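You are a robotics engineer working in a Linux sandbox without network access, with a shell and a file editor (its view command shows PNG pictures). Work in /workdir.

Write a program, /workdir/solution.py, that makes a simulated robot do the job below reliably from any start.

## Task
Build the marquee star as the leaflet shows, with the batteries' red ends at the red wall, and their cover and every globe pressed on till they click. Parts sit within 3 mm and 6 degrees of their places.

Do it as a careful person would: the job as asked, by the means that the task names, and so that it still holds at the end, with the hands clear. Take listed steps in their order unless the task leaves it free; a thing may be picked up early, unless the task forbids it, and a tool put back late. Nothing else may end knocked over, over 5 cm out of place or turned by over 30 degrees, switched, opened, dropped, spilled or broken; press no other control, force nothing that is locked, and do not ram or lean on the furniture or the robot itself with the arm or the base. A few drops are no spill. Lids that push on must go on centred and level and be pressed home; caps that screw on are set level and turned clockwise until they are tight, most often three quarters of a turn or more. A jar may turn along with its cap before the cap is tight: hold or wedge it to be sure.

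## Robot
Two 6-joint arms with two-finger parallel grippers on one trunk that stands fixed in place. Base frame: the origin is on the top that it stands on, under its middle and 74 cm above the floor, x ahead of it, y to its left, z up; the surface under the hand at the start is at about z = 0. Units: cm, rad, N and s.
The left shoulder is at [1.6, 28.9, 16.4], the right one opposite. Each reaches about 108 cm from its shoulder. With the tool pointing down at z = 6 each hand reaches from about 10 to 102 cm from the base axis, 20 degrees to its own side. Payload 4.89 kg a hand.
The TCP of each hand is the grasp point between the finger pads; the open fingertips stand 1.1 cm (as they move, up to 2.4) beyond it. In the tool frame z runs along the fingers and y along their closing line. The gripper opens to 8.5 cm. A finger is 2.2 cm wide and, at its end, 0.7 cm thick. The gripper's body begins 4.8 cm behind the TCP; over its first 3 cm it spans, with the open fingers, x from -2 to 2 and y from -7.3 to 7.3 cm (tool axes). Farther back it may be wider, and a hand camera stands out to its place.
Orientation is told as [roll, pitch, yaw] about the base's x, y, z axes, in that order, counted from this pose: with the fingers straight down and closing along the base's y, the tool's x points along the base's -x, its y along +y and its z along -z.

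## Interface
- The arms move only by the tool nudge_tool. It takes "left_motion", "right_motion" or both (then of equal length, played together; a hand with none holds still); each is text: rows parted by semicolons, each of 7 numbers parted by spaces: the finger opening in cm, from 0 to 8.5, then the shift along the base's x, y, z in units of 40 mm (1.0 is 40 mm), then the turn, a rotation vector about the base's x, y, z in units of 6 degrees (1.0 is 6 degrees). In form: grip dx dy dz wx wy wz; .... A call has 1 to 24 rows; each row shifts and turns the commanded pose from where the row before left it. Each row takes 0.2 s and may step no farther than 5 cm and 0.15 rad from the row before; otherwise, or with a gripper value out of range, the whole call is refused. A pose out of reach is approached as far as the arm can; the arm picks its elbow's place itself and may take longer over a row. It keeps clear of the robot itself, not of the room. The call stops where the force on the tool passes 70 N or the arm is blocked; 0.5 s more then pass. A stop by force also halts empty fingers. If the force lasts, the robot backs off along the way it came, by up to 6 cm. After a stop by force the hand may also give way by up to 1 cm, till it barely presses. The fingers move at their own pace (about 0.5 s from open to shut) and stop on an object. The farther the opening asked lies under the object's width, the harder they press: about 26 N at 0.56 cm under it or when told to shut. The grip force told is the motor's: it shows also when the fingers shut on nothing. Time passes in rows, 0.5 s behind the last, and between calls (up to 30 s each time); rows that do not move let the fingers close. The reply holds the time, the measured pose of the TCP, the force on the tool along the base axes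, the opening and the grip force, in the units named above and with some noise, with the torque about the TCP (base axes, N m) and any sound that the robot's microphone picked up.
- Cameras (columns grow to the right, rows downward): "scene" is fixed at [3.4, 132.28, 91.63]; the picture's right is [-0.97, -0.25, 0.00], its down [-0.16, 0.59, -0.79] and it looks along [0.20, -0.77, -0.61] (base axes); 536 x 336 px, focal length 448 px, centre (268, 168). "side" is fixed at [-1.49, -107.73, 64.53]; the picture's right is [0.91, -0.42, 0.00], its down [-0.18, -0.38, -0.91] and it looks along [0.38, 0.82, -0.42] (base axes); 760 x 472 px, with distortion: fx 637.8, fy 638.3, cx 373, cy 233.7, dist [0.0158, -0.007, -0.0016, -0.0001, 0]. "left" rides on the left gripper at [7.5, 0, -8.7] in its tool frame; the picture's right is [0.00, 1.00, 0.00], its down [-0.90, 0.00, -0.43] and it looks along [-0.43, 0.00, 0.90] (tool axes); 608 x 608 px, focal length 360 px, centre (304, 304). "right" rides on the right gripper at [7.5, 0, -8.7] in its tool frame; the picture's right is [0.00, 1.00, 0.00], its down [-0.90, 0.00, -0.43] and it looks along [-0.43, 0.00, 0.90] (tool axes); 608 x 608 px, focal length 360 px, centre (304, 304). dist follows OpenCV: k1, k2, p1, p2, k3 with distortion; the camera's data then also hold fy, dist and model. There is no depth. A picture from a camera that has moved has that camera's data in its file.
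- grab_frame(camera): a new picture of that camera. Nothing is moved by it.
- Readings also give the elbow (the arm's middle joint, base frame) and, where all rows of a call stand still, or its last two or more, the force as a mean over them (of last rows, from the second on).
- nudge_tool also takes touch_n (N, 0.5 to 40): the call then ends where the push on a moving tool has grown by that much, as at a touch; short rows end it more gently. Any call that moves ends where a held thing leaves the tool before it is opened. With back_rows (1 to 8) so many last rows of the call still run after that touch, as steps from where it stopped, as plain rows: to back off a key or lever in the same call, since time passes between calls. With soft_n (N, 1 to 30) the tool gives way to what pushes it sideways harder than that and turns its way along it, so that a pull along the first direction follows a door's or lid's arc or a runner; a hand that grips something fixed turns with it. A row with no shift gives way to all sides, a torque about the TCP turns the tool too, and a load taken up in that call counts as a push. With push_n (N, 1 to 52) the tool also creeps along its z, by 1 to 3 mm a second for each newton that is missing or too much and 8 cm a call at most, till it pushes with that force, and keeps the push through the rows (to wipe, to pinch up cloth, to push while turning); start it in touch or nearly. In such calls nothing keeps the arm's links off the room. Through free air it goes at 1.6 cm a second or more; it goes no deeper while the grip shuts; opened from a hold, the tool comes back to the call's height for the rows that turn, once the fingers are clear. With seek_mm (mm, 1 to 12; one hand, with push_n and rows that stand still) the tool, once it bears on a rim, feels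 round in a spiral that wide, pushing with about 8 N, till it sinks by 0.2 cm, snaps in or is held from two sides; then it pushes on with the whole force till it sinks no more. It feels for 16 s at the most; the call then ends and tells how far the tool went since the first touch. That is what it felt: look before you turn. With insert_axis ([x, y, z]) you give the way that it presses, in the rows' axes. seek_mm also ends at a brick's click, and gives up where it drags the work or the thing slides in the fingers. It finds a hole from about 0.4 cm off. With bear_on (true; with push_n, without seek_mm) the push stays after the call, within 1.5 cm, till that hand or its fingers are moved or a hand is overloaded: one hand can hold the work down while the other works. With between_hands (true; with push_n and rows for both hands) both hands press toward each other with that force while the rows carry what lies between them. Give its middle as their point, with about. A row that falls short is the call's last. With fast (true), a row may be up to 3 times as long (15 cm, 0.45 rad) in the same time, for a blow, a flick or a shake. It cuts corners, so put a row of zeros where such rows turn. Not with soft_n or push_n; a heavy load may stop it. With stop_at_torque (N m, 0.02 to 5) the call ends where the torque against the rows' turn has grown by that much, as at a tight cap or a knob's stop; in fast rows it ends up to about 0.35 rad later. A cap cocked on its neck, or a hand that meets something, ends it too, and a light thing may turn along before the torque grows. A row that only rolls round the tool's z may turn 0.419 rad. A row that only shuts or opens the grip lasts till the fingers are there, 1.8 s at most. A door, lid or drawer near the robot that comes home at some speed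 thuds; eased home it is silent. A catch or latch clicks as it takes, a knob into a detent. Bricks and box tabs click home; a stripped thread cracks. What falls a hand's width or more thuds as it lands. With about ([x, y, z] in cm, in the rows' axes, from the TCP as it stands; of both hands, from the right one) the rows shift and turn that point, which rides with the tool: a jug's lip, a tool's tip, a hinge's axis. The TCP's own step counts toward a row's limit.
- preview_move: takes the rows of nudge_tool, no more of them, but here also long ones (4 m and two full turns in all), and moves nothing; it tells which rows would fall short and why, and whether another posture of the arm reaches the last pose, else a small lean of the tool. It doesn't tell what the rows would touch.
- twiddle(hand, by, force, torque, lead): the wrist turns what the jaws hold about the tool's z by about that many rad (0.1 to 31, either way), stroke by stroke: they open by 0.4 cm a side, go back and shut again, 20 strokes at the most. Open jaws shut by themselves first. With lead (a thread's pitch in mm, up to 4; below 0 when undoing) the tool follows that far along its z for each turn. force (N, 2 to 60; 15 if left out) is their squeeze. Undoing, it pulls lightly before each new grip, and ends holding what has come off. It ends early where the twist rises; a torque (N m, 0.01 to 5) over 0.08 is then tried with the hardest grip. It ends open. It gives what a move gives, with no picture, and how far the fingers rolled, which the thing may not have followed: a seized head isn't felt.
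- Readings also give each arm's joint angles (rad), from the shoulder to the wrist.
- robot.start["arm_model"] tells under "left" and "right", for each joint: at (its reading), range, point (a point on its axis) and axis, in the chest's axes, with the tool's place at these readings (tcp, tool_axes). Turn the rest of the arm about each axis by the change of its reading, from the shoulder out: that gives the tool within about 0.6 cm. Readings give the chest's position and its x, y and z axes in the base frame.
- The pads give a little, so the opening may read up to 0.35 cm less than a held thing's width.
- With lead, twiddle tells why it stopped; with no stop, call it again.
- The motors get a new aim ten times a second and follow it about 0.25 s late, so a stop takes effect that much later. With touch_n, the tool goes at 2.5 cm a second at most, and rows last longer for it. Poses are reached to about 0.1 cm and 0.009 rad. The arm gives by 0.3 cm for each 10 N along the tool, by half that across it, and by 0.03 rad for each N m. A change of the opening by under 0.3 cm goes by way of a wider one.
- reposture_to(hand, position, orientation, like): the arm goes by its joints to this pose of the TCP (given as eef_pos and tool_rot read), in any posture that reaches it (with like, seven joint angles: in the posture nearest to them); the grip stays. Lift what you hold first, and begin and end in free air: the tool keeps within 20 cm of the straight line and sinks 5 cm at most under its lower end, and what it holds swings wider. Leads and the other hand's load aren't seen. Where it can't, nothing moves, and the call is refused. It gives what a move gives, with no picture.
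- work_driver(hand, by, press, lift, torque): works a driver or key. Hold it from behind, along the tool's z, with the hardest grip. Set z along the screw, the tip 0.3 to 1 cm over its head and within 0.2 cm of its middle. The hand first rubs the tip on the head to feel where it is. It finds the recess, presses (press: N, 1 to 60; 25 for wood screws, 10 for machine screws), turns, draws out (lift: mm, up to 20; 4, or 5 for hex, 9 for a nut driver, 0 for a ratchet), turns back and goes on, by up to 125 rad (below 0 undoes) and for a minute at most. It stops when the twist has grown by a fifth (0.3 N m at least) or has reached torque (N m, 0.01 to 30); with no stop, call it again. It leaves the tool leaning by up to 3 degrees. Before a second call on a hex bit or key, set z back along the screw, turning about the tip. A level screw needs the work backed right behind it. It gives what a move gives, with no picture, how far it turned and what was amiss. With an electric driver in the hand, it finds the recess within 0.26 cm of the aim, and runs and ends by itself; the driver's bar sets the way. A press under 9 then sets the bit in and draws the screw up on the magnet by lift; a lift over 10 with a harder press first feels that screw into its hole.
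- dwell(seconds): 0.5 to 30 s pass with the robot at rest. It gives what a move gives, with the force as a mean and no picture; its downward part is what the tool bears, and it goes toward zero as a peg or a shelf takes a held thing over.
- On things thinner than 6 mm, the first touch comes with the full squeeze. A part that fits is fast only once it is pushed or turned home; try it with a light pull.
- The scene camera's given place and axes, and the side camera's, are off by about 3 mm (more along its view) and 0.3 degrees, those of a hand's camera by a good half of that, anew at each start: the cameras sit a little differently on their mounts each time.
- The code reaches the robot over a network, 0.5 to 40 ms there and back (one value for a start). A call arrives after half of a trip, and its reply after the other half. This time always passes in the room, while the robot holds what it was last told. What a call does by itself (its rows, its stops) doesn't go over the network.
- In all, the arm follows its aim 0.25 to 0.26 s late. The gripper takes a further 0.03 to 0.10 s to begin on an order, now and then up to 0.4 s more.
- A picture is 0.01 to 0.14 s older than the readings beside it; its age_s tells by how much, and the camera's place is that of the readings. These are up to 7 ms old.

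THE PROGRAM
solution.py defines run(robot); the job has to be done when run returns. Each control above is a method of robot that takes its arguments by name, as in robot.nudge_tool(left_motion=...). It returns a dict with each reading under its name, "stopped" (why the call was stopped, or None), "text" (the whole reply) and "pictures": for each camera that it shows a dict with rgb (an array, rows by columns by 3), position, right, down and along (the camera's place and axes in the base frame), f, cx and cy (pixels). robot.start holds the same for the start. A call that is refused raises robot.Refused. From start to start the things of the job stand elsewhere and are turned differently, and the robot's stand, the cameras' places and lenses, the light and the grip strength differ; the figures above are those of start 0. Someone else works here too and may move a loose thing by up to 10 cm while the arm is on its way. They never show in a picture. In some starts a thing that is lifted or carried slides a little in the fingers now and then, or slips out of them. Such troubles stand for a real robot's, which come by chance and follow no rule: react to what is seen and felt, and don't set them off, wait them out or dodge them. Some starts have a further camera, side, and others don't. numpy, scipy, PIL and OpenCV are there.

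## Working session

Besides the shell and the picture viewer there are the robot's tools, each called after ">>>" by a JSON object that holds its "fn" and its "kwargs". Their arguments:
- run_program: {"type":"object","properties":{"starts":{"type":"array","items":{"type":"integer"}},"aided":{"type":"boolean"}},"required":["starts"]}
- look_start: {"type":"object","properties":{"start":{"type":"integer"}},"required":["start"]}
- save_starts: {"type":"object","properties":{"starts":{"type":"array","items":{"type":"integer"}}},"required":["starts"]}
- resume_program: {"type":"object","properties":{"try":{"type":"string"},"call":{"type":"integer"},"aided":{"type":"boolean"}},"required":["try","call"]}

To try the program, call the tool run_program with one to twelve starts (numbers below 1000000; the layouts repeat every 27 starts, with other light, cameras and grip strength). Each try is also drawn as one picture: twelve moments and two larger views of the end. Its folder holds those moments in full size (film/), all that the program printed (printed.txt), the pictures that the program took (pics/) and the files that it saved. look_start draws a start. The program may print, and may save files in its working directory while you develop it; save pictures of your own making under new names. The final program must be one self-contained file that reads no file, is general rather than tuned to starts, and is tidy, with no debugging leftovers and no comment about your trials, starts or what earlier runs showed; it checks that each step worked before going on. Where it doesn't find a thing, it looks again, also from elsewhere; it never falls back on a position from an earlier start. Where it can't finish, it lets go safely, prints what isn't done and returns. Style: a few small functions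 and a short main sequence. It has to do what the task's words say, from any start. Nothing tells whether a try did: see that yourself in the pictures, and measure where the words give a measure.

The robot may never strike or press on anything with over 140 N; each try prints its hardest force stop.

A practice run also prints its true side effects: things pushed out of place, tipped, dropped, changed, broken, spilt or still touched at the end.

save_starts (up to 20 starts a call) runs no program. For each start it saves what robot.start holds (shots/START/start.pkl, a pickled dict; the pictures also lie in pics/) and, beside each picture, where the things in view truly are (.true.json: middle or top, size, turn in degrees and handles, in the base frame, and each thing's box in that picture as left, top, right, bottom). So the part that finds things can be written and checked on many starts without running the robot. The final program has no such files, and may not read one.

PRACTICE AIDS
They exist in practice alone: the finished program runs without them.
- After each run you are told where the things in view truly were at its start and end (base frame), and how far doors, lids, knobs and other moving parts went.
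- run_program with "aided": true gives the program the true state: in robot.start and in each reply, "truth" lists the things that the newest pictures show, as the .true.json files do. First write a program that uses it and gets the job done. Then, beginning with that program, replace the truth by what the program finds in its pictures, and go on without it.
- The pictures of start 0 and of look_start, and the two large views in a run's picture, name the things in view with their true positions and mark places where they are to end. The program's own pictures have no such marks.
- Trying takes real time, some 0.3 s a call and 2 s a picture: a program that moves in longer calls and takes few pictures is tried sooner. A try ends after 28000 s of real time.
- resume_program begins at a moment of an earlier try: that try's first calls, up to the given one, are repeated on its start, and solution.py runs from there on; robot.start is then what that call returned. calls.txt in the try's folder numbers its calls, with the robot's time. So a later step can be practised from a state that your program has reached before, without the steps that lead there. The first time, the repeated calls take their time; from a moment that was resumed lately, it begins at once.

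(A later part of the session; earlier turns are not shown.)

```bash
cd /workdir && for d in runs/041_*; do echo == $d; grep -E "TROUBLE|SAID|END|SHORT" $d/trace.txt | cut -c1-190; done
```

```text
== runs/041_start405
 585  819 END pics 46 real 1018
== runs/041_start406
 542  756 END pics 44 real 953
== runs/041_start407
  51   91 TROUBLE the fingers missed the battery
 706 1074 END pics 69 real 1357
== runs/041_start408
 598  812 END pics 46 real 1033
== runs/041_start409
 110  148 TROUBLE the fingers missed the battery
 800  976 END pics 63 real 1297
== runs/041_start410
 624  871 END pics 48 real 1066
== runs/041_start411
 690  864 END pics 47 real 1127
== runs/041_start412
  91  143 TROUBLE the fingers missed the battery
 655  948 END pics 62 real 1187
== runs/041_start413
 590  830 END pics 50 real 1070
== runs/041_start414
 543  754 END pics 44 real 1009
== runs/041_start415
 837 1047 END pics 52 real 1308
== runs/041_start416
 132  197 TROUBLE the fingers missed the cover
 625  923 END pics 61 real 1198
```

View /workdir/runs/041_start409/film.png

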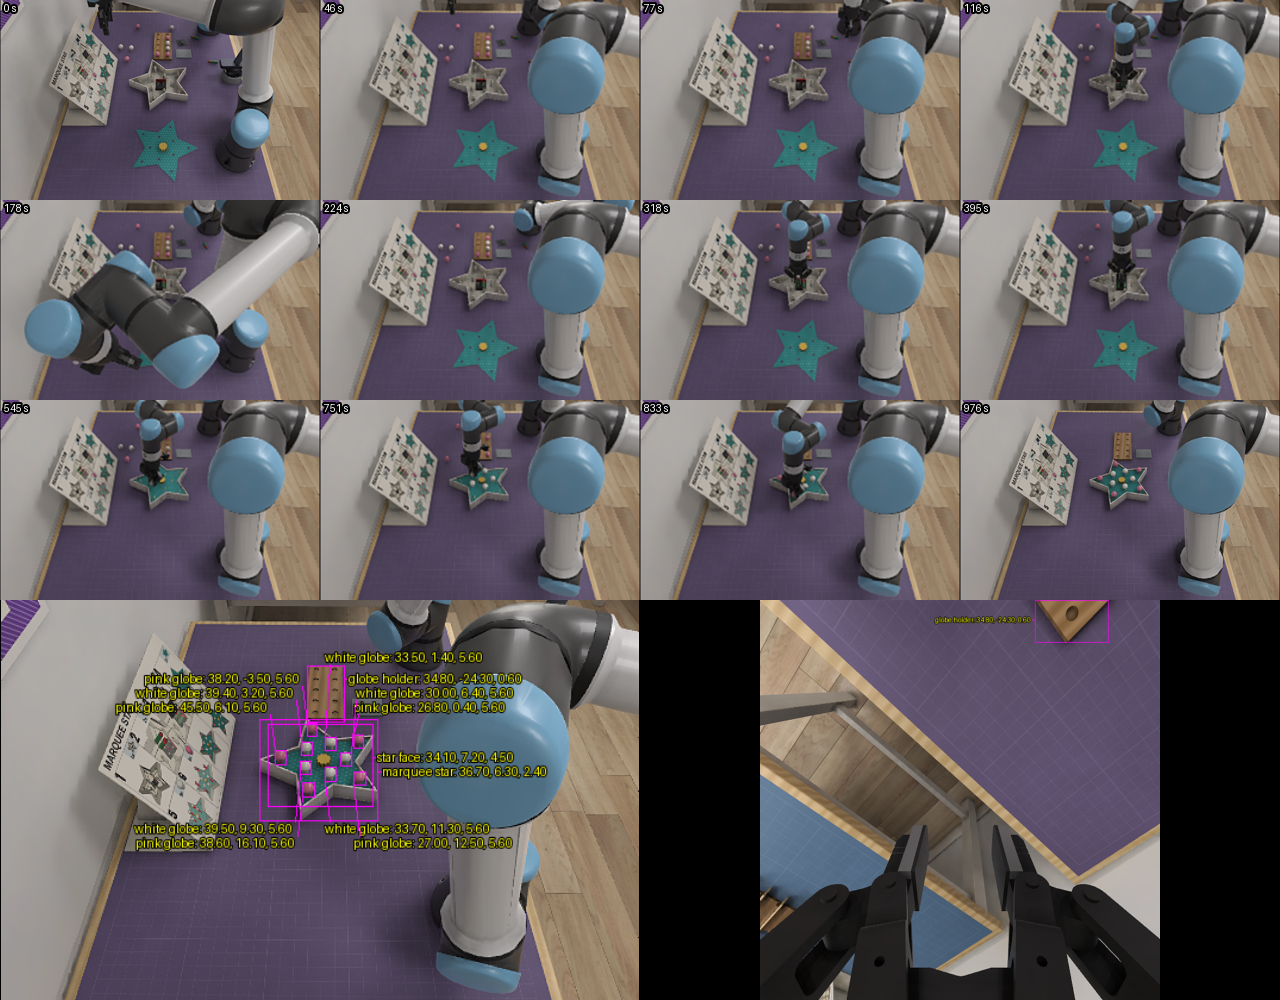

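```bash
cd /workdir && for s in 407 409 412 416; do echo == $s; grep -B4 -A5 "TROUBLE" runs/041_start$s/trace.txt | cut -c1-230; done; cat dev/check*.py 2>/dev/null | head -40; ls dev
```

```text
== 407
  46   80   choose grip a battery cost 0.46 [ 5.44 -9.41  2.57 59.96  0.    0.  ] clear 2.83 [ 5.44 -9.41  0.73 59.96  0.  ] q0.85 ready
  48   86    nudge r {'touch_n': 6} [ 5.42 -9.17  3.75] F [ 0.5 -0.1 -0.3] op 2.69  
  49   89    nudge r {'touch_n': 3} [ 5.45 -9.41  2.7 ] F [-0.5  0.6 -0.7] op 2.69  
  50   90    shut 0.0 [ 5.45 -9.41  2.7 ]
  51   91 TROUBLE the fingers missed the battery
 104  185   rim 3 [36.4   5.39  4.72 50.27  0.  ] moved [-0.1  -0.36 -0.73] q0.91 [ 0.14 -0.17 -0.35  0.03 -0.16 -0.13]
 104  185   leaflet [54.75 13.03  0.   -4.    0.  ] wall 78.5 star [ 36.4    5.39   0.   266.27   0.  ] real 228
 104  185   loose batte [  5.5 -19.5   0.7  61.9   0. ] 0.93; batte [  12.4  -27.3    0.7 -139.     0. ] 0.98; cover [ 22.8 -20.    3.2  90.    0. ] 0.88; cover [ 22.9 -29.1   0.4  87.8   0. ] 0.99; face [32.9 43.3  0.4 46.6  0. ]
 108  185   choose grip a battery cost 3.77 [  5.64 -19.26   2.78  61.85  15.     0.  ] clear 6.16 [  5.49 -19.53   0.73  61.85   0.  ] q0.93 RELAY lean [15.  0.] w1.45 rest 0.7
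 113  204   choose grip a battery cost 3.14 [  5.63 -19.14   2.78  62.51  15.     0.  ] clear 6.12 [  5.49 -19.41   0.73  62.51   0.  ] q0.89 RELAY lean [15.  0.] w1.45 rest 0.7
== 409
 104  136   choose grip a battery cost 4.12 [ 15.79 -31.71   2.55  68.97  27.     0.  ] clear 2.18 [ 15.62 -32.15   0.73 -21.03   0.  ] q0.94 RELAY lean [27.  0.] w4.90 rest 0.7
 107  143    nudge r {'touch_n': 6} [ 15.94 -31.2    3.54] F [0.  0.  0.9] op 6.13  
 108  145    nudge r {'touch_n': 3} [ 15.79 -31.68   2.58] F [-1.   0.3 -0.4] op 6.13  
 109  146    shut 0.0 [ 15.8  -31.64   2.62]
 110  148 TROUBLE the fingers missed the battery
 164  243   rim 3 [35.61  6.36  4.72 -0.7   0.  ] moved [-0.14 -0.39 -0.7 ] q0.96 [-0.04 -0.07  0.18 -0.07 -0.05 -0.04]
 164  243   leaflet [58.75  8.5   0.    0.    0.  ] wall 78.25 star [35.61  6.36  0.   -0.7   0.  ] real 276
 164  243   loose batte [ 10.3 -24.7   0.7 104.6   0. ] 0.90; cover [ 23.8 -27.8   0.3 104.1   0. ] 1.00; face [34.4 39.4  0.7 36.2  0. ] 1.00; pink  [ 32.1 -14.6   2.3   0.    0. ] 1.00; pink  [ 32.  -29.2   2.3   0.    0. ] 1.00
 165  243   choose grip a battery cost 3.97 [ 10.26 -24.43   2.78 104.6   15.     0.  ] clear 7.02 [ 10.34 -24.73   0.73 104.6    0.  ] q0.90 RELAY lean [15.  0.] w1.45 rest 0.7
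 169  259   choose grip a battery cost 3.39 [ 10.36 -24.41   2.78 -75.57 -15.     0.  ] clear 7.13 [ 10.44 -24.71   0.73 104.43   0.  ] q0.88 RELAY lean [-15.   0.] w1.45 rest 0.7
== 412
  86  133   choose grip a battery cost 0.22 [  8.71 -15.99   2.57  56.19   0.     0.  ] clear 4.88 [   8.71  -15.99    0.73 -123.81    0.  ] q0.93 ready
  88  139    nudge r {'touch_n': 6} [  8.65 -16.03   3.86] F [ 0.7 -0.6  0.5] op 2.7  
  89  142    nudge r {'touch_n': 3} [  8.64 -16.01   2.66] F [-0.5 -0.6  0.1] op 2.7  
  90  142    shut 0.0 [  8.64 -16.01   2.66]
  91  143 TROUBLE the fingers missed the battery
 144  235   rim 3 [38.05 12.52  4.72 25.39  0.  ] moved [ 0.05 -0.23  1.39] q0.98 [ 0.12 -0.05 -0.05  0.01  0.07 -0.03]
 144  235   leaflet [57.5  18.22  0.    4.    0.  ] wall 78.25 star [38.05 12.52  0.   97.39  0.  ] real 283
 144  235   loose batte [ 12.5 -19.4   0.7 -44.7   0. ] 0.98; cover [ 21.6 -25.7   0.3  28.9   0. ] 0.98; face [36.9 51.4  0.6 22.9  0. ] 1.00; pink  [ 35.3 -21.3   2.3   0.    0. ] 1.00; pink  [39.3 -6.5  2.5  0.   0. ] 1.00; pin
 150  235   choose grip a battery cost 3.77 [ 12.31 -19.15   2.78 135.32  15.     0.  ] clear 2.66 [ 12.53 -19.37   0.73 -44.68   0.  ] q0.98 RELAY lean [15.  0.] w1.45 rest 0.7
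 158  253   choose grip a battery cost 3.17 [ 12.31 -19.18   2.78 135.28  15.     0.  ] clear 2.66 [ 12.53 -19.4    0.73 -44.72   0.  ] q0.93 RELAY lean [15.  0.] w1.45 rest 0.7
== 416
 126  185   choose grip a cover cost 0.05 [ 18.73 -12.08   2.72  29.94   0.     0.  ] clear 3.07 [ 18.73 -12.08   0.23  29.94   0.  ] q0.99 ready
 128  192    nudge r {'touch_n': 6} [ 18.74 -12.07   3.89] F [ 0.3  0.4 -0.7] op 2.42  
 129  195    nudge r {'touch_n': 3} [ 18.68 -12.09   2.4 ] F [-0.5 -0.8  0.5] op 2.42 stopped in row 12 (right hand): the force on the tool changed by as mu 
 131  196    shut 0.0 [ 18.69 -12.1    2.49]
 132  197 TROUBLE the fingers missed the cover
 184  288   rim 3 [31.07 22.88  4.72 65.16  0.  ] moved [-0.18 -0.37 -0.84] q0.99 [ 0.09 -0.04 -0.   -0.   -0.01  0.03]
 184  288   leaflet [52.75 14.27  0.   -2.    0.  ] wall 73.5 star [ 31.07  22.88   0.   353.16   0.  ] real 368
 184  288   loose cover [  12.4  -12.4    0.3 -158.1    0. ] 0.95; face [37.3 57.6  0.5 19.7  0. ] 1.00; pink  [27.9 -2.1  2.5  0.   0. ] 1.00; pink  [39.1  0.9  2.2  0.   0. ] 1.00; pink  [45.8 -5.   2.2  0.   0. ] 1.00; pink  [ 
 185  288   choose grip a cover cost 1.00 [ 12.36 -12.39   2.78  21.95   0.     0.  ] clear 3.66 [  12.36  -12.39    0.28 -158.05    0.  ] q0.95 ready
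 189  318   choose grip a cover cost 0.05 [ 12.4  -12.4    2.73  21.91   0.     0.  ] clear 3.86 [ 12.4  -12.4    0.23  21.91   0.  ] q1.00 ready
base0.py
base1.py
c1.py
col.py
crop.py
data.py
dbg.py
e1.py
e2.py
e3.py
e32.py
e33.py
e34.py
e35.py
e36.py
e4.py
e5.py
e6.py
e7.py
e8.py
e9.py
f.sh
fault.py
h_cover.py
heldfits.pkl
heldset.pkl
heldset.py
lay.py
lib.py
low.py
m1.py
m2.py
m3.py
mont.py
picof.py
rv.py
src_016
src_024
src_027
src_031
src_036
src_041
sub.py
t1.py
t10.py
t11.py
t2.py
t2b.py
t3.py
t4.py
t5.py
t6.py
t7.py
t8.py
t9.py
t_cov.py
t_cov2.py
t_cov3.py
t_cov4.py
t_held2.py
t_held3.py
t_leaf.py
t_red.py
t_tum.py
t_tum2.py
t_tum3.py
t_tum4.py
t_w2.py
t_wall.py
tr.sh
tri.py
truth.py
vis0.py
```

>>> {"fn": "run_program", "kwargs": {"starts": [417,418,419,420,421,422,423,424,425,426,427,428]}}

```text
start 417: the program ran to its end; ended at 803 s after 567 calls; force stops 0; side effects: none; picture: runs/042_start417/film.png
truly, at the start (base frame, cm): marquee star middle [37.4, 17.1, 2.4], turned -95.0 degrees; star face middle [34.5, 53.4, 0.9], turned 83.0 degrees; green battery middle [12.4, -8.6, 0.7], turned -125.0 degrees; green battery middle [18.2, 12.0, 0.7], turned 155.0 degrees; battery cover middle [16.1, -19.0, 0.5], turned 155.0 degrees; pink globe middle [17.3, 0.8, 1.6], turned 9.0 degrees; white globe middle [32.8, -11.9, 2.2], turned -90.0 degrees; pink globe middle [32.8, -21.5, 2.2], turned -90.0 degrees; white globe middle [32.8, -16.7, 2.2], turned -90.0 degrees; pink globe middle [49.9, -6.8, 1.6], turned -14.0 degrees; white globe middle [28.3, -24.2, 1.6], turned 172.0 degrees; pink globe middle [44.8, -12.2, 1.6], turned 58.0 degrees; white globe middle [50.6, -24.2, 1.6], turned 96.0 degrees; pink globe middle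 [24.1, -35.4, 1.6], turned 56.0 degrees; white globe middle [45.5, -17.1, 1.6], turned -178.0 degrees; star leaflet middle [65.7, 20.1, 13.3], turned -95.0 degrees
truly, at the end (base frame, cm): marquee star middle [37.2, 16.9, 2.4], turned -94.0 degrees; star face middle [34.7, 17.9, 4.5], turned 50.0 degrees; green battery middle [34.4, 17.1, 1.7], turned -94.0 degrees; green battery middle [37.1, 16.9, 1.7], turned -94.0 degrees; battery cover middle [35.7, 17.0, 3.0], turned -94.0 degrees; pink globe middle [27.0, 11.6, 5.6], turned 7.0 degrees; white globe middle [34.5, 22.1, 5.6], turned -80.0 degrees; pink globe middle [27.9, 23.7, 5.6], turned -49.0 degrees; white globe middle [30.6, 17.4, 5.6], turned -79.0 degrees; pink globe middle [46.0, 16.2, 5.6], turned -4.0 degrees; white globe middle [40.2, 19.7, 5.6], turned -146.0 degrees; pink globe middle [39.7, 26.5, 5.6], turned 100.0 degrees; white globe middle [33.8, 12.2, 5.6], turned 152.0 degrees; pink globe middle [38.2, 7.0, 5.6], turned 86.0 degrees; white globe middle [39.7, 13.6, 5.6], turned 177.0 degrees
The star is built.

start 418: the program ran to its end; ended at 1235 s after 843 calls; force stops 0; side effects: none; picture: runs/042_start418/film.png
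truly, at the start (base frame, cm): marquee star middle [35.1, 13.0, 2.4], turned -90.0 degrees; star face middle [32.3, 46.2, 0.9], turned -105.0 degrees; green battery middle [20.4, -28.2, 0.7], turned -9.0 degrees; green battery middle [47.3, -27.2, 0.7], turned -16.0 degrees; battery cover middle [15.9, -19.2, 0.5], turned -71.0 degrees; pink globe middle [32.8, -7.1, 2.2], turned -90.0 degrees; white globe middle [32.8, -11.9, 2.2], turned -90.0 degrees; pink globe middle [32.8, -21.5, 2.2], turned -90.0 degrees; white globe middle [32.8, -16.7, 2.2], turned -90.0 degrees; pink globe middle [45.4, -7.8, 1.6], turned -104.0 degrees; white globe middle [20.5, -34.3, 1.6], turned -170.0 degrees; pink globe middle [51.9, -9.6, 1.6], turned 72.0 degrees; white globe middle [38.3, -21.5, 2.2], turned -90.0 degrees; pink globe middle [53.6, -25.5, 1.6], turned -15.0 degrees; white globe middle [52.7, -19.0, 1.6], turned 116.0 degrees; star leaflet middle [66.8, 11.4, 13.3], turned -93.0 degrees
truly, at the end (base frame, cm): marquee star middle [34.7, 12.9, 2.4], turned -90.0 degrees; star face middle [33.6, 11.5, 4.5], turned -162.0 degrees; green battery middle [34.6, 12.9, 1.7], turned -90.0 degrees; green battery middle [31.8, 12.9, 1.7], turned -90.0 degrees; battery cover middle [33.2, 12.9, 3.0], turned -90.0 degrees; pink globe middle [43.5, 12.9, 5.6], turned -75.0 degrees; white globe middle [31.6, 17.8, 5.6], turned -74.0 degrees; pink globe middle [24.9, 6.9, 5.6], turned -45.0 degrees; white globe middle [28.0, 12.9, 5.6], turned -75.0 degrees; pink globe middle [24.9, 19.0, 5.6], turned -75.0 degrees; white globe middle [31.6, 7.9, 5.6], turned -154.0 degrees; pink globe middle [36.4, 22.7, 5.6], turned 116.0 degrees; white globe middle [37.4, 15.9, 5.6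], turned -60.0 degrees; pink globe middle [36.4, 3.1, 5.6], turned 30.0 degrees; white globe middle [37.4, 9.8, 5.6], turned -62.0 degrees
Fitting a white globe: the fingers missed the white globe.
Fitting a white globe: the white globe does not go home.
The star is built.

start 419: the program ran to its end; ended at 786 s after 555 calls; force stops 0; side effects: none; picture: runs/042_start419/film.png
truly, at the start (base frame, cm): marquee star middle [27.7, 14.1, 2.4], turned -89.0 degrees; star face middle [50.9, 48.2, 0.9], turned 97.0 degrees; green battery middle [11.6, -8.2, 0.7], turned 113.0 degrees; green battery middle [16.9, -27.3, 0.7], turned -120.0 degrees; battery cover middle [13.2, -16.6, 0.5], turned 78.0 degrees; pink globe middle [33.0, -7.8, 2.2], turned -90.0 degrees; white globe middle [24.4, -14.0, 1.6], turned 53.0 degrees; pink globe middle [33.1, -22.2, 2.2], turned -90.0 degrees; white globe middle [33.0, -17.4, 2.2], turned -90.0 degrees; pink globe middle [48.1, 0.1, 1.6], turned 28.0 degrees; white globe middle [30.3, -36.0, 1.6], turned -180.0 degrees; pink globe middle [38.5, -12.6, 2.2], turned -90.0 degrees; white globe middle [38.6, -22.2, 2.2], turned -90.0 degrees; pink globe middle [38.6, -35.7, 1.6], turned -95.0 degrees; white globe middle [38.5, -17.4, 2.2], turned -90.0 degrees; star leaflet middle [65.0, 5.1, 13.3], turned -87.0 degrees
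truly, at the end (base frame, cm): marquee star middle [27.3, 14.2, 2.4], turned -89.0 degrees; star face middle [24.7, 15.0, 4.5], turned 55.0 degrees; green battery middle [24.5, 14.2, 1.7], turned -88.0 degrees; green battery middle [27.2, 14.2, 1.7], turned -88.0 degrees; battery cover middle [25.8, 14.2, 3.0], turned 91.0 degrees; pink globe middle [36.1, 14.4, 5.6], turned -74.0 degrees; white globe middle [20.6, 14.1, 5.6], turned 82.0 degrees; pink globe middle [17.6, 8.0, 5.6], turned -44.0 degrees; white globe middle [24.1, 19.1, 5.6], turned -74.0 degrees; pink globe middle [28.8, 24.1, 5.6], turned 58.0 degrees; white globe middle [30.0, 17.4, 5.6], turned -103.0 degrees; pink globe middle [17.4, 20.1, 5.6], turned -58.0 degrees; white globe middle [30.1, 11.2, 5.6], turned -58.0 degrees; pink globe middle [29.2, 4.5, 5.6], turned -33.0 degrees; white globe middle [24.3, 9.2, 5.6], turned -74.0 degrees
The star is built.

start 420: the program ran to its end; ended at 928 s after 628 calls; force stops 0; side effects: none; picture: runs/042_start420/film.png
truly, at the start (base frame, cm): marquee star middle [28.8, 20.4, 2.4], turned -91.0 degrees; star face middle [26.9, 53.6, 0.9], turned 176.0 degrees; green battery middle [10.4, 6.9, 0.7], turned 65.0 degrees; green battery middle [18.3, -30.6, 0.7], turned 24.0 degrees; battery cover middle [14.1, -19.8, 0.5], turned -70.0 degrees; pink globe middle [27.8, -2.1, 2.2], turned -90.0 degrees; white globe middle [24.0, -6.6, 1.2], turned -83.0 degrees; pink globe middle [27.8, -16.5, 2.2], turned -90.0 degrees; white globe middle [24.4, -11.9, 1.6], turned -100.0 degrees; pink globe middle [44.2, -3.1, 1.6], turned 88.0 degrees; white globe middle [30.6, -24.4, 1.6], turned -2.0 degrees; pink globe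 middle [50.8, -6.6, 1.6], turned 153.0 degrees; white globe middle [42.3, -8.6, 1.6], turned -11.0 degrees; pink globe middle [41.6, -24.6, 1.6], turned 111.0 degrees; white globe middle [33.3, -11.7, 2.2], turned -90.0 degrees; star leaflet middle [58.8, 29.6, 13.3], turned -80.0 degrees
truly, at the end (base frame, cm): marquee star middle [28.5, 20.7, 2.4], turned -90.0 degrees; star face middle [25.8, 21.5, 4.5], turned 54.0 degrees; green battery middle [28.3, 20.7, 1.7], turned -91.0 degrees; battery cover middle [27.0, 20.7, 3.0], turned -90.0 degrees; pink globe middle [37.3, 20.6, 5.6], turned -76.0 degrees; white globe middle [31.2, 17.6, 5.6], turned 15.0 degrees; pink globe middle [18.7, 26.8, 5.6], turned -45.0 degrees; white globe middle [21.8, 20.8, 5.6], turned -75.0 degrees; pink globe middle [30.3, 30.5, 5.6], turned 118.0 degrees; white globe middle [25.3, 15.8, 5.6], turned 43.0 degrees; pink globe middle [18.6, 14.7, 5.6], turned -157.0 degrees; white globe middle [25.4, 25.7, 5.6], turned 18.0 degrees; pink globe middle [30.1, 10.9, 5.6], turned 168.0 degrees; white globe middle [31.2, 23.7, 5.6], turned -61.0 degrees
The star is built.

start 421: the program ran to its end; ended at 1187 s after 950 calls; force stops 0; side effects: none; picture: runs/042_start421/film.png
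truly, at the start (base frame, cm): marquee star middle [34.2, 3.2, 2.4], turned -88.0 degrees; star face middle [31.2, 45.0, 0.9], turned -102.0 degrees; green battery middle [41.7, -22.3, 0.7], turned -157.0 degrees; green battery middle [12.0, 12.5, 0.7], turned 141.0 degrees; battery cover middle [0.9, -24.2, 0.5], turned 31.0 degrees; pink globe middle [28.8, -18.2, 2.2], turned -92.0 degrees; white globe middle [6.4, -12.9, 1.6], turned 99.0 degrees; white globe middle [9.1, -19.9, 1.6], turned -6.0 degrees; pink globe middle [34.3, -18.5, 2.2], turned -92.0 degrees; pink globe middle [34.1, -23.3, 2.2], turned -92.0 degrees; white globe middle [33.8, -32.8, 2.2], turned -92.0 degrees; pink globe middle [31.0, -42.7, 1.2], turned -170.0 degrees; white globe middle [33.9, -28.1, 2.2], turned -92.0 degrees; star leaflet middle [62.1, 6.1, 13.3], turned -90.0 degrees; globe holder middle [31.2, -27.9, 0.6], turned -92.0 degrees
truly, at the end (base frame, cm): marquee star middle [34.0, 3.5, 2.4], turned -87.0 degrees; star face middle [31.5, 2.5, 4.5], turned 129.0 degrees; green battery middle [31.2, 3.3, 1.7], turned -88.0 degrees; green battery middle [33.9, 3.5, 1.7], turned -88.0 degrees; battery cover middle [32.5, 3.4, 3.0], turned 93.0 degrees; pink globe middle [42.8, 3.9, 5.6], turned -74.0 degrees; white globe middle [30.7, 8.3, 5.6], turned 89.0 degrees; pink globe middle [24.5, -3.0, 5.6], turned -133.0 degrees; white globe middle [31.2, -1.6, 5.6], turned 6.0 degrees; pink globe middle [35.3, 13.3, 5.6], turned -89.0 degrees; pink globe middle [24.0, 9.1, 5.6], turned -43.0 degrees; white globe middle [27.4, 3.2, 5.6], turned -28.0 degrees; pink globe middle [36.2, -6.2, 5.6], turned -61.0 degrees; white globe middle [36.6, 6.6, 5.6], turned -89.0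 degrees; globe holder middle [31.2, -27.9, 0.6], turned -92.0 degrees
Fitting a pink globe: the pink globe does not go home.
The star is built.

start 422: the program ran to its end; ended at 957 s after 667 calls; force stops 0; side effects: none; picture: runs/042_start422/film.png
truly, at the start (base frame, cm): marquee star middle [35.1, 8.0, 2.4], turned -90.0 degrees; star face middle [32.0, 40.1, 0.9], turned 5.0 degrees; green battery middle [11.0, 4.5, 0.7], turned -66.0 degrees; green battery middle [26.5, -36.4, 0.7], turned -157.0 degrees; battery cover middle [15.0, -29.7, 0.5], turned -81.0 degrees; pink globe middle [32.8, -12.1, 2.2], turned -90.0 degrees; white globe middle [32.8, -16.9, 2.2], turned -90.0 degrees; pink globe middle [32.8, -26.5, 2.2], turned -90.0 degrees; white globe middle [32.8, -21.7, 2.2], turned -90.0 degrees; pink globe middle [38.3, -12.1, 2.2], turned -90.0 degrees; white globe middle [34.9, -39.1, 1.6], turned -15.0 degrees; pink globe middle [46.6, -16.6, 1.6], turned -64.0 degrees; white globe middle [49.9, -31.0, 1.6], turned 135.0 degrees; pink globe middle [58.8, -27.3, 1.6], turned -41.0 degrees; white globe middle [54.1, -21.1, 1.6], turned -37.0 degrees; star leaflet middle [64.5, 4.9, 13.3], turned -99.0 degrees
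truly, at the end (base frame, cm): marquee star middle [34.8, 7.9, 2.4], turned -90.0 degrees; star face middle [33.7, 9.2, 4.5], turned -18.0 degrees; green battery middle [31.9, 7.9, 1.7], turned -90.0 degrees; green battery middle [34.6, 7.9, 1.7], turned -90.0 degrees; battery cover middle [33.3, 7.9, 3.0], turned -90.0 degrees; pink globe middle [43.6, 7.9, 5.6], turned -75.0 degrees; white globe middle [31.7, 12.8, 5.6], turned -89.0 degrees; pink globe middle [25.0, 1.8, 5.6], turned -45.0 degrees; white globe middle [28.1, 7.9, 5.6], turned -90.0 degrees; pink globe middle [24.9, 13.9, 5.6], turned -60.0 degrees; white globe middle [37.5, 11.0, 5.6], turned 46.0 degrees; pink globe middle [36.4, 17.7, 5.6], turned -31.0 degrees; white globe middle [37.5, 4.8, 5.6], turned -180.0 degrees; pink globe middle [36.5, -1.9, 5.6], turned -12.0 degrees; white globe middle [31.7, 2.9, 5.6], turned -53.0 degrees
Fitting a battery: the fingers missed the battery.
The star is built.

start 423: the program ran to its end; ended at 1099 s after 749 calls; force stops 0; side effects: none; picture: runs/042_start423/film.png
truly, at the start (base frame, cm): marquee star middle [37.3, 14.4, 2.4], turned -92.0 degrees; star face middle [32.9, 49.1, 0.9], turned -79.0 degrees; green battery middle [17.1, 16.2, 0.7], turned -163.0 degrees; green battery middle [20.8, -16.0, 0.7], turned -136.0 degrees; battery cover middle [11.9, -18.7, 0.5], turned 86.0 degrees; pink globe middle [32.8, -7.1, 2.2], turned -90.0 degrees; white globe middle [20.8, -12.8, 1.2], turned -53.0 degrees; pink globe middle [32.8, -21.5, 2.2], turned -90.0 degrees; white globe middle [32.8, -16.7, 2.2], turned -90.0 degrees; pink globe middle [38.3, -7.1, 2.2], turned -90.0 degrees; white globe middle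 [26.1, -28.8, 1.6], turned -119.0 degrees; pink globe middle [38.3, -11.9, 2.2], turned -90.0 degrees; white globe middle [53.9, -14.6, 1.6], turned -38.0 degrees; pink globe middle [35.3, -32.4, 1.6], turned 9.0 degrees; white globe middle [46.0, -13.0, 1.6], turned -165.0 degrees; star leaflet middle [65.2, 21.0, 13.3], turned -95.0 degrees
truly, at the end (base frame, cm): marquee star middle [36.9, 14.0, 2.4], turned -92.0 degrees; star face middle [36.9, 14.0, 4.5], turned -92.0 degrees; green battery middle [34.0, 14.1, 1.7], turned -92.0 degrees; green battery middle [36.8, 14.0, 1.7], turned -92.0 degrees; battery cover middle [35.4, 14.1, 3.0], turned -92.0 degrees; pink globe middle [45.7, 13.7, 5.6], turned -78.0 degrees; white globe middle [39.5, 10.9, 5.6], turned 130.0 degrees; pink globe middle [26.8, 8.4, 5.6], turned -47.0 degrees; white globe middle [39.7, 17.0, 5.6], turned -92.0 degrees; pink globe middle [39.0, 23.8, 5.6], turned -77.0 degrees; white globe middle [33.6, 9.2, 5.6], turned -32.0 degrees; pink globe middle [27.3, 20.5, 5.6], turned -62.0 degrees; white globe middle [34.0, 19.1, 5.6], turned 6.0 degrees; pink globe middle [38.2, 4.2, 5.6], turned 54.0 degrees; white globe middle [30.2, 14.3, 5.6], turned -123.0 degrees
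Fitting a cover: the cover left the fingers.
The star is built.

start 424: the program ran to its end; ended at 1186 s after 771 calls; force stops 0; side effects: none; picture: runs/042_start424/film.png
truly, at the start (base frame, cm): marquee star middle [22.1, 11.5, 2.4], turned 0.0 degrees; star face middle [44.3, 48.4, 0.9], turned -171.0 degrees; green battery middle [39.9, 9.7, 0.7], turned 105.0 degrees; green battery middle [30.3, -38.0, 0.7], turned 90.0 degrees; battery cover middle [16.8, -28.5, 0.5], turned 109.0 degrees; pink globe middle [40.7, 0.2, 1.6], turned 11.0 degrees; white globe middle [32.9, -16.9, 2.2], turned -90.0 degrees; pink globe middle [32.9, -26.5, 2.2], turned -90.0 degrees; white globe middle [14.5, -17.2, 1.6], turned 32.0 degrees; pink globe middle [45.1, -6.7, 1.6], turned -77.0 degrees; white globe middle [26.8, -26.7, 1.6], turned 57.0 degrees; pink globe middle [43.6, -21.2, 1.6], turned 3.0 degrees; white globe middle [38.4, -26.5, 2.2], turned -90.0 degrees; pink globe middle [50.5, -31.2, 1.6], turned -2.0 degrees; white globe middle [38.4, -21.7, 2.2], turned -90.0 degrees; star leaflet middle [61.2, -2.1, 13.3], turned -99.0 degrees
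truly, at the end (base frame, cm): marquee star middle [22.0, 11.6, 2.4], turned 0.0 degrees; star face middle [20.7, 10.5, 4.5], turned 72.0 degrees; green battery middle [22.0, 8.7, 1.7], turned -1.0 degrees; green battery middle [22.0, 11.4, 1.7], turned -1.0 degrees; battery cover middle [22.0, 10.1, 3.0], turned 0.0 degrees; pink globe middle [22.0, 20.4, 5.6], turned 44.0 degrees; white globe middle [21.9, 4.9, 5.6], turned -45.0 degrees; pink globe middle [12.2, 13.3, 5.6], turned -15.0 degrees; white globe middle [17.0, 8.5, 5.6], turned 46.0 degrees; pink globe middle [15.9, 1.8, 5.6], turned -44.0 degrees; white globe middle [25.0, 14.3, 5.6], turned 116.0 degrees; pink globe middle [28.0, 1.7, 5.6], turned 31.0 degrees; white globe middle [18.9, 14.3, 5.6], turned -75.0 degrees; pink globe middle [31.8, 13.2, 5.6], turned 56.0 degrees; white globe middle [26.9, 8.5, 5.6], turned -45.0 degrees
Fitting a battery: the battery left the fingers.
Fitting a battery: the battery left the fingers.
Fitting a battery: the battery left the fingers.
The star is built.

start 425: the program ran to its end; ended at 827 s after 596 calls; force stops 0; side effects: none; picture: runs/042_start425/film.png
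truly, at the start (base frame, cm): marquee star middle [35.7, 5.6, 2.4], turned -102.0 degrees; star face middle [32.2, 43.6, 0.9], turned 82.0 degrees; green battery middle [8.5, -0.7, 0.7], turned 97.0 degrees; green battery middle [8.3, -7.0, 0.7], turned 25.0 degrees; battery cover middle [13.2, -22.6, 0.5], turned 143.0 degrees; pink globe middle [29.7, -16.9, 1.6], turned -109.0 degrees; white globe middle [32.8, -21.9, 2.2], turned -90.0 degrees; pink globe middle [32.8, -31.5, 2.2], turned -90.0 degrees; white globe middle [32.8, -26.7, 2.2], turned -90.0 degrees; pink globe middle [38.3, -17.1, 2.2], turned -90.0 degrees; white globe middle [32.2, -39.6, 1.6], turned 90.0 degrees; pink globe middle [52.5, -19.5, 1.6], turned 65.0 degrees; white globe middle [38.3, -31.5, 2.2], turned -90.0 degrees; pink globe middle [54.8, -27.9, 1.6], turned 114.0 degrees; white globe middle [47.3, -19.3, 1.6], turned 81.0 degrees; star leaflet middle [66.7, 6.6, 13.3], turned -89.0 degrees
truly, at the end (base frame, cm): marquee star middle [35.6, 5.7, 2.4], turned -102.0 degrees; star face middle [33.2, 6.9, 4.5], turned 42.0 degrees; green battery middle [35.4, 5.7, 1.7], turned -102.0 degrees; green battery middle [32.8, 6.3, 1.7], turned -101.0 degrees; pink globe middle [27.2, 13.6, 5.6], turned -73.0 degrees; white globe middle [29.0, 7.1, 5.6], turned -87.0 degrees; pink globe middle [24.8, 1.8, 5.6], turned -42.0 degrees; white globe middle [31.6, 1.5, 5.6], turned -86.0 degrees; pink globe middle [44.2, 4.0, 5.6], turned -71.0 degrees; white globe middle [38.9, 8.2, 5.6], turned 169.0 degrees; pink globe middle [39.2, 15.0, 5.6], turned 96.0 degrees; white globe middle [37.6, 2.2, 5.6], turned -56.0 degrees; pink globe middle [35.3, -4.2, 5.6], turned 146.0 degrees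; white globe middle [33.5, 11.2, 5.6], turned 115.0 degrees; globe holder middle [35.6, -26.7, 0.6], turned -90.0 degrees
The star is built.

start 426: the program ran to its end; ended at 974 s after 704 calls; force stops 0; side effects: none; picture: runs/042_start426/film.png
truly, at the start (base frame, cm): marquee star middle [35.1, 13.0, 2.4], turned -90.0 degrees; star face middle [34.6, 48.4, 0.9], turned -7.0 degrees; green battery middle [22.1, -28.1, 0.7], turned 84.0 degrees; green battery middle [13.2, -23.4, 0.7], turned -25.0 degrees; battery cover middle [21.8, -19.9, 0.5], turned -66.0 degrees; pink globe middle [31.6, -5.7, 2.2], turned -88.0 degrees; white globe middle [31.7, -10.5, 2.2], turned -88.0 degrees; pink globe middle [32.0, -20.1, 2.2], turned -88.0 degrees; white globe middle [31.9, -15.3, 2.2], turned -88.0 degrees; pink globe middle [45.4, -6.4, 1.6], turned 106.0 degrees; white globe middle [33.0, -28.0, 1.6], turned 108.0 degrees; pink globe middle [37.2, -10.3, 2.2], turned -88.0 degrees; white globe middle [56.4, -25.1, 1.6], turned -91.0 degrees; pink globe middle [29.9, -34.5, 1.6], turned -146.0 degrees; white globe middle [52.6, -6.3, 1.6], turned -159.0 degrees; star leaflet middle [66.1, 20.6, 13.3], turned -92.0 degrees
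truly, at the end (base frame, cm): marquee star middle [35.0, 13.0, 2.4], turned -90.0 degrees; star face middle [33.9, 14.4, 4.5], turned -18.0 degrees; green battery middle [32.1, 13.0, 1.7], turned -90.0 degrees; green battery middle [34.8, 13.0, 1.7], turned -89.0 degrees; battery cover middle [33.5, 13.0, 3.0], turned -90.0 degrees; pink globe middle [43.8, 13.0, 5.6], turned -73.0 degrees; white globe middle [31.9, 17.9, 5.6], turned -75.0 degrees; pink globe middle [25.1, 6.9, 5.6], turned -44.0 degrees; white globe middle [28.3, 13.0, 5.6], turned -75.0 degrees; pink globe middle [36.7, 22.8, 5.6], turned 136.0 degrees; white globe middle [37.7, 16.0, 5.6], turned 152.0 degrees; pink globe middle [25.2, 19.1, 5.6], turned -58.0 degrees; white globe middle [31.9, 8.0, 5.6], turned -47.0 degrees; pink globe middle [36.7, 3.2, 5.6], turned -87.0 degrees; white globe middle [37.7, 9.9, 5.6], turned -148.0 degrees
Fitting a battery: the fingers missed the battery.
The star is built.

start 427: the program ran to its end; ended at 940 s after 642 calls; force stops 0; side effects: none; picture: runs/042_start427/film.png
truly, at the start (base frame, cm): marquee star middle [35.1, 13.0, 2.4], turned -90.0 degrees; star face middle [35.4, 46.0, 0.9], turned -90.0 degrees; green battery middle [9.1, 1.7, 0.7], turned -2.0 degrees; green battery middle [15.7, 5.9, 0.7], turned 18.0 degrees; battery cover middle [17.1, -23.9, 0.5], turned -5.0 degrees; pink globe middle [17.2, -6.0, 1.6], turned 114.0 degrees; white globe middle [32.8, -11.9, 2.2], turned -90.0 degrees; pink globe middle [32.8, -21.5, 2.2], turned -90.0 degrees; white globe middle [32.8, -16.7, 2.2], turned -90.0 degrees; pink globe middle [38.3, -7.1, 2.2], turned -90.0 degrees; white globe middle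 [19.0, -14.8, 1.6], turned 157.0 degrees; pink globe middle [51.7, -7.3, 1.6], turned 22.0 degrees; white globe middle [46.8, -23.4, 1.6], turned 12.0 degrees; pink globe middle [30.9, -38.5, 1.6], turned 49.0 degrees; white globe middle [48.9, -13.6, 1.6], turned -111.0 degrees; star leaflet middle [67.4, 3.2, 13.3], turned -86.0 degrees
truly, at the end (base frame, cm): marquee star middle [34.8, 13.0, 2.4], turned -90.0 degrees; star face middle [34.7, 12.9, 4.5], turned -90.0 degrees; green battery middle [34.6, 13.0, 1.7], turned -90.0 degrees; green battery middle [31.9, 13.0, 1.7], turned -90.0 degrees; battery cover middle [33.3, 13.0, 3.0], turned 90.0 degrees; pink globe middle [36.5, 22.8, 5.6], turned 130.0 degrees; white globe middle [31.7, 17.9, 5.6], turned -60.0 degrees; pink globe middle [24.9, 6.9, 5.6], turned -45.0 degrees; white globe middle [37.5, 16.0, 5.6], turned -90.0 degrees; pink globe middle [43.6, 13.0, 5.6], turned -75.0 degrees; white globe middle [31.7, 8.0, 5.6], turned 149.0 degrees; pink globe middle [25.0, 19.0, 5.6], turned 51.0 degrees; white globe middle [37.5, 9.9, 5.6], turned 60.0 degrees; pink globe middle [36.5, 3.2, 5.6], turned 120.0 degrees; white globe middle [28.1, 13.0, 5.6], turned -66.0 degrees
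Fitting a battery: the fingers missed the battery.
The star is built.

start 428: the program ran to its end; ended at 995 s after 739 calls; force stops 0; side effects: none; picture: runs/042_start428/film.png
truly, at the start (base frame, cm): marquee star middle [36.6, 13.5, 2.4], turned -88.0 degrees; star face middle [38.3, 49.9, 0.9], turned -167.0 degrees; green battery middle [31.0, -38.1, 0.7], turned 87.0 degrees; green battery middle [13.1, 0.3, 0.7], turned -146.0 degrees; battery cover middle [17.3, -18.1, 0.5], turned -157.0 degrees; pink globe middle [14.5, 8.4, 1.6], turned 148.0 degrees; white globe middle [32.8, -11.9, 2.2], turned -90.0 degrees; pink globe middle [32.8, -21.5, 2.2], turned -90.0 degrees; white globe middle [32.8, -16.7, 2.2], turned -90.0 degrees; pink globe middle [45.6, -8.3, 1.6], turned -152.0 degrees; white globe middle [20.4, -31.2, 1.6], turned -95.0 degrees; pink globe middle [38.3, -11.9, 2.2], turned -90.0 degrees; white globe middle [38.3, -21.5, 2.2], turned -90.0 degrees; pink globe middle [46.5, -29.8, 1.6], turned 51.0 degrees; white globe middle [38.3, -16.7, 2.2], turned -90.0 degrees; star leaflet middle [65.1, 7.6, 13.3], turned -92.0 degrees
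truly, at the end (base frame, cm): marquee star middle [36.4, 13.4, 2.4], turned -88.0 degrees; star face middle [33.8, 12.5, 4.5], turned 127.0 degrees; green battery middle [36.3, 13.4, 1.7], turned -89.0 degrees; green battery middle [33.5, 13.3, 1.7], turned -89.0 degrees; battery cover middle [34.9, 13.3, 3.0], turned -89.0 degrees; pink globe middle [37.8, 23.2, 5.6], turned 134.0 degrees; white globe middle [33.2, 18.2, 5.6], turned -73.0 degrees; pink globe middle [26.4, 19.2, 5.6], turned -43.0 degrees; white globe middle [29.7, 13.2, 5.6], turned -88.0 degrees; pink globe middle [26.8, 7.1, 5.6], turned -137.0 degrees; white globe middle [39.2, 10.4, 5.6], turned -89.0 degrees; pink globe middle [45.2, 13.6, 5.6], turned -74.0 degrees; white globe middle [39.0, 16.5, 5.6], turned -88.0 degrees; pink globe middle [38.4, 3.6, 5.6], turned 94.0 degrees; white globe middle [33.4, 8.4, 5.6], turned -88.0 degrees
Fitting a white globe: the white globe left the fingers.
The star is built.
```

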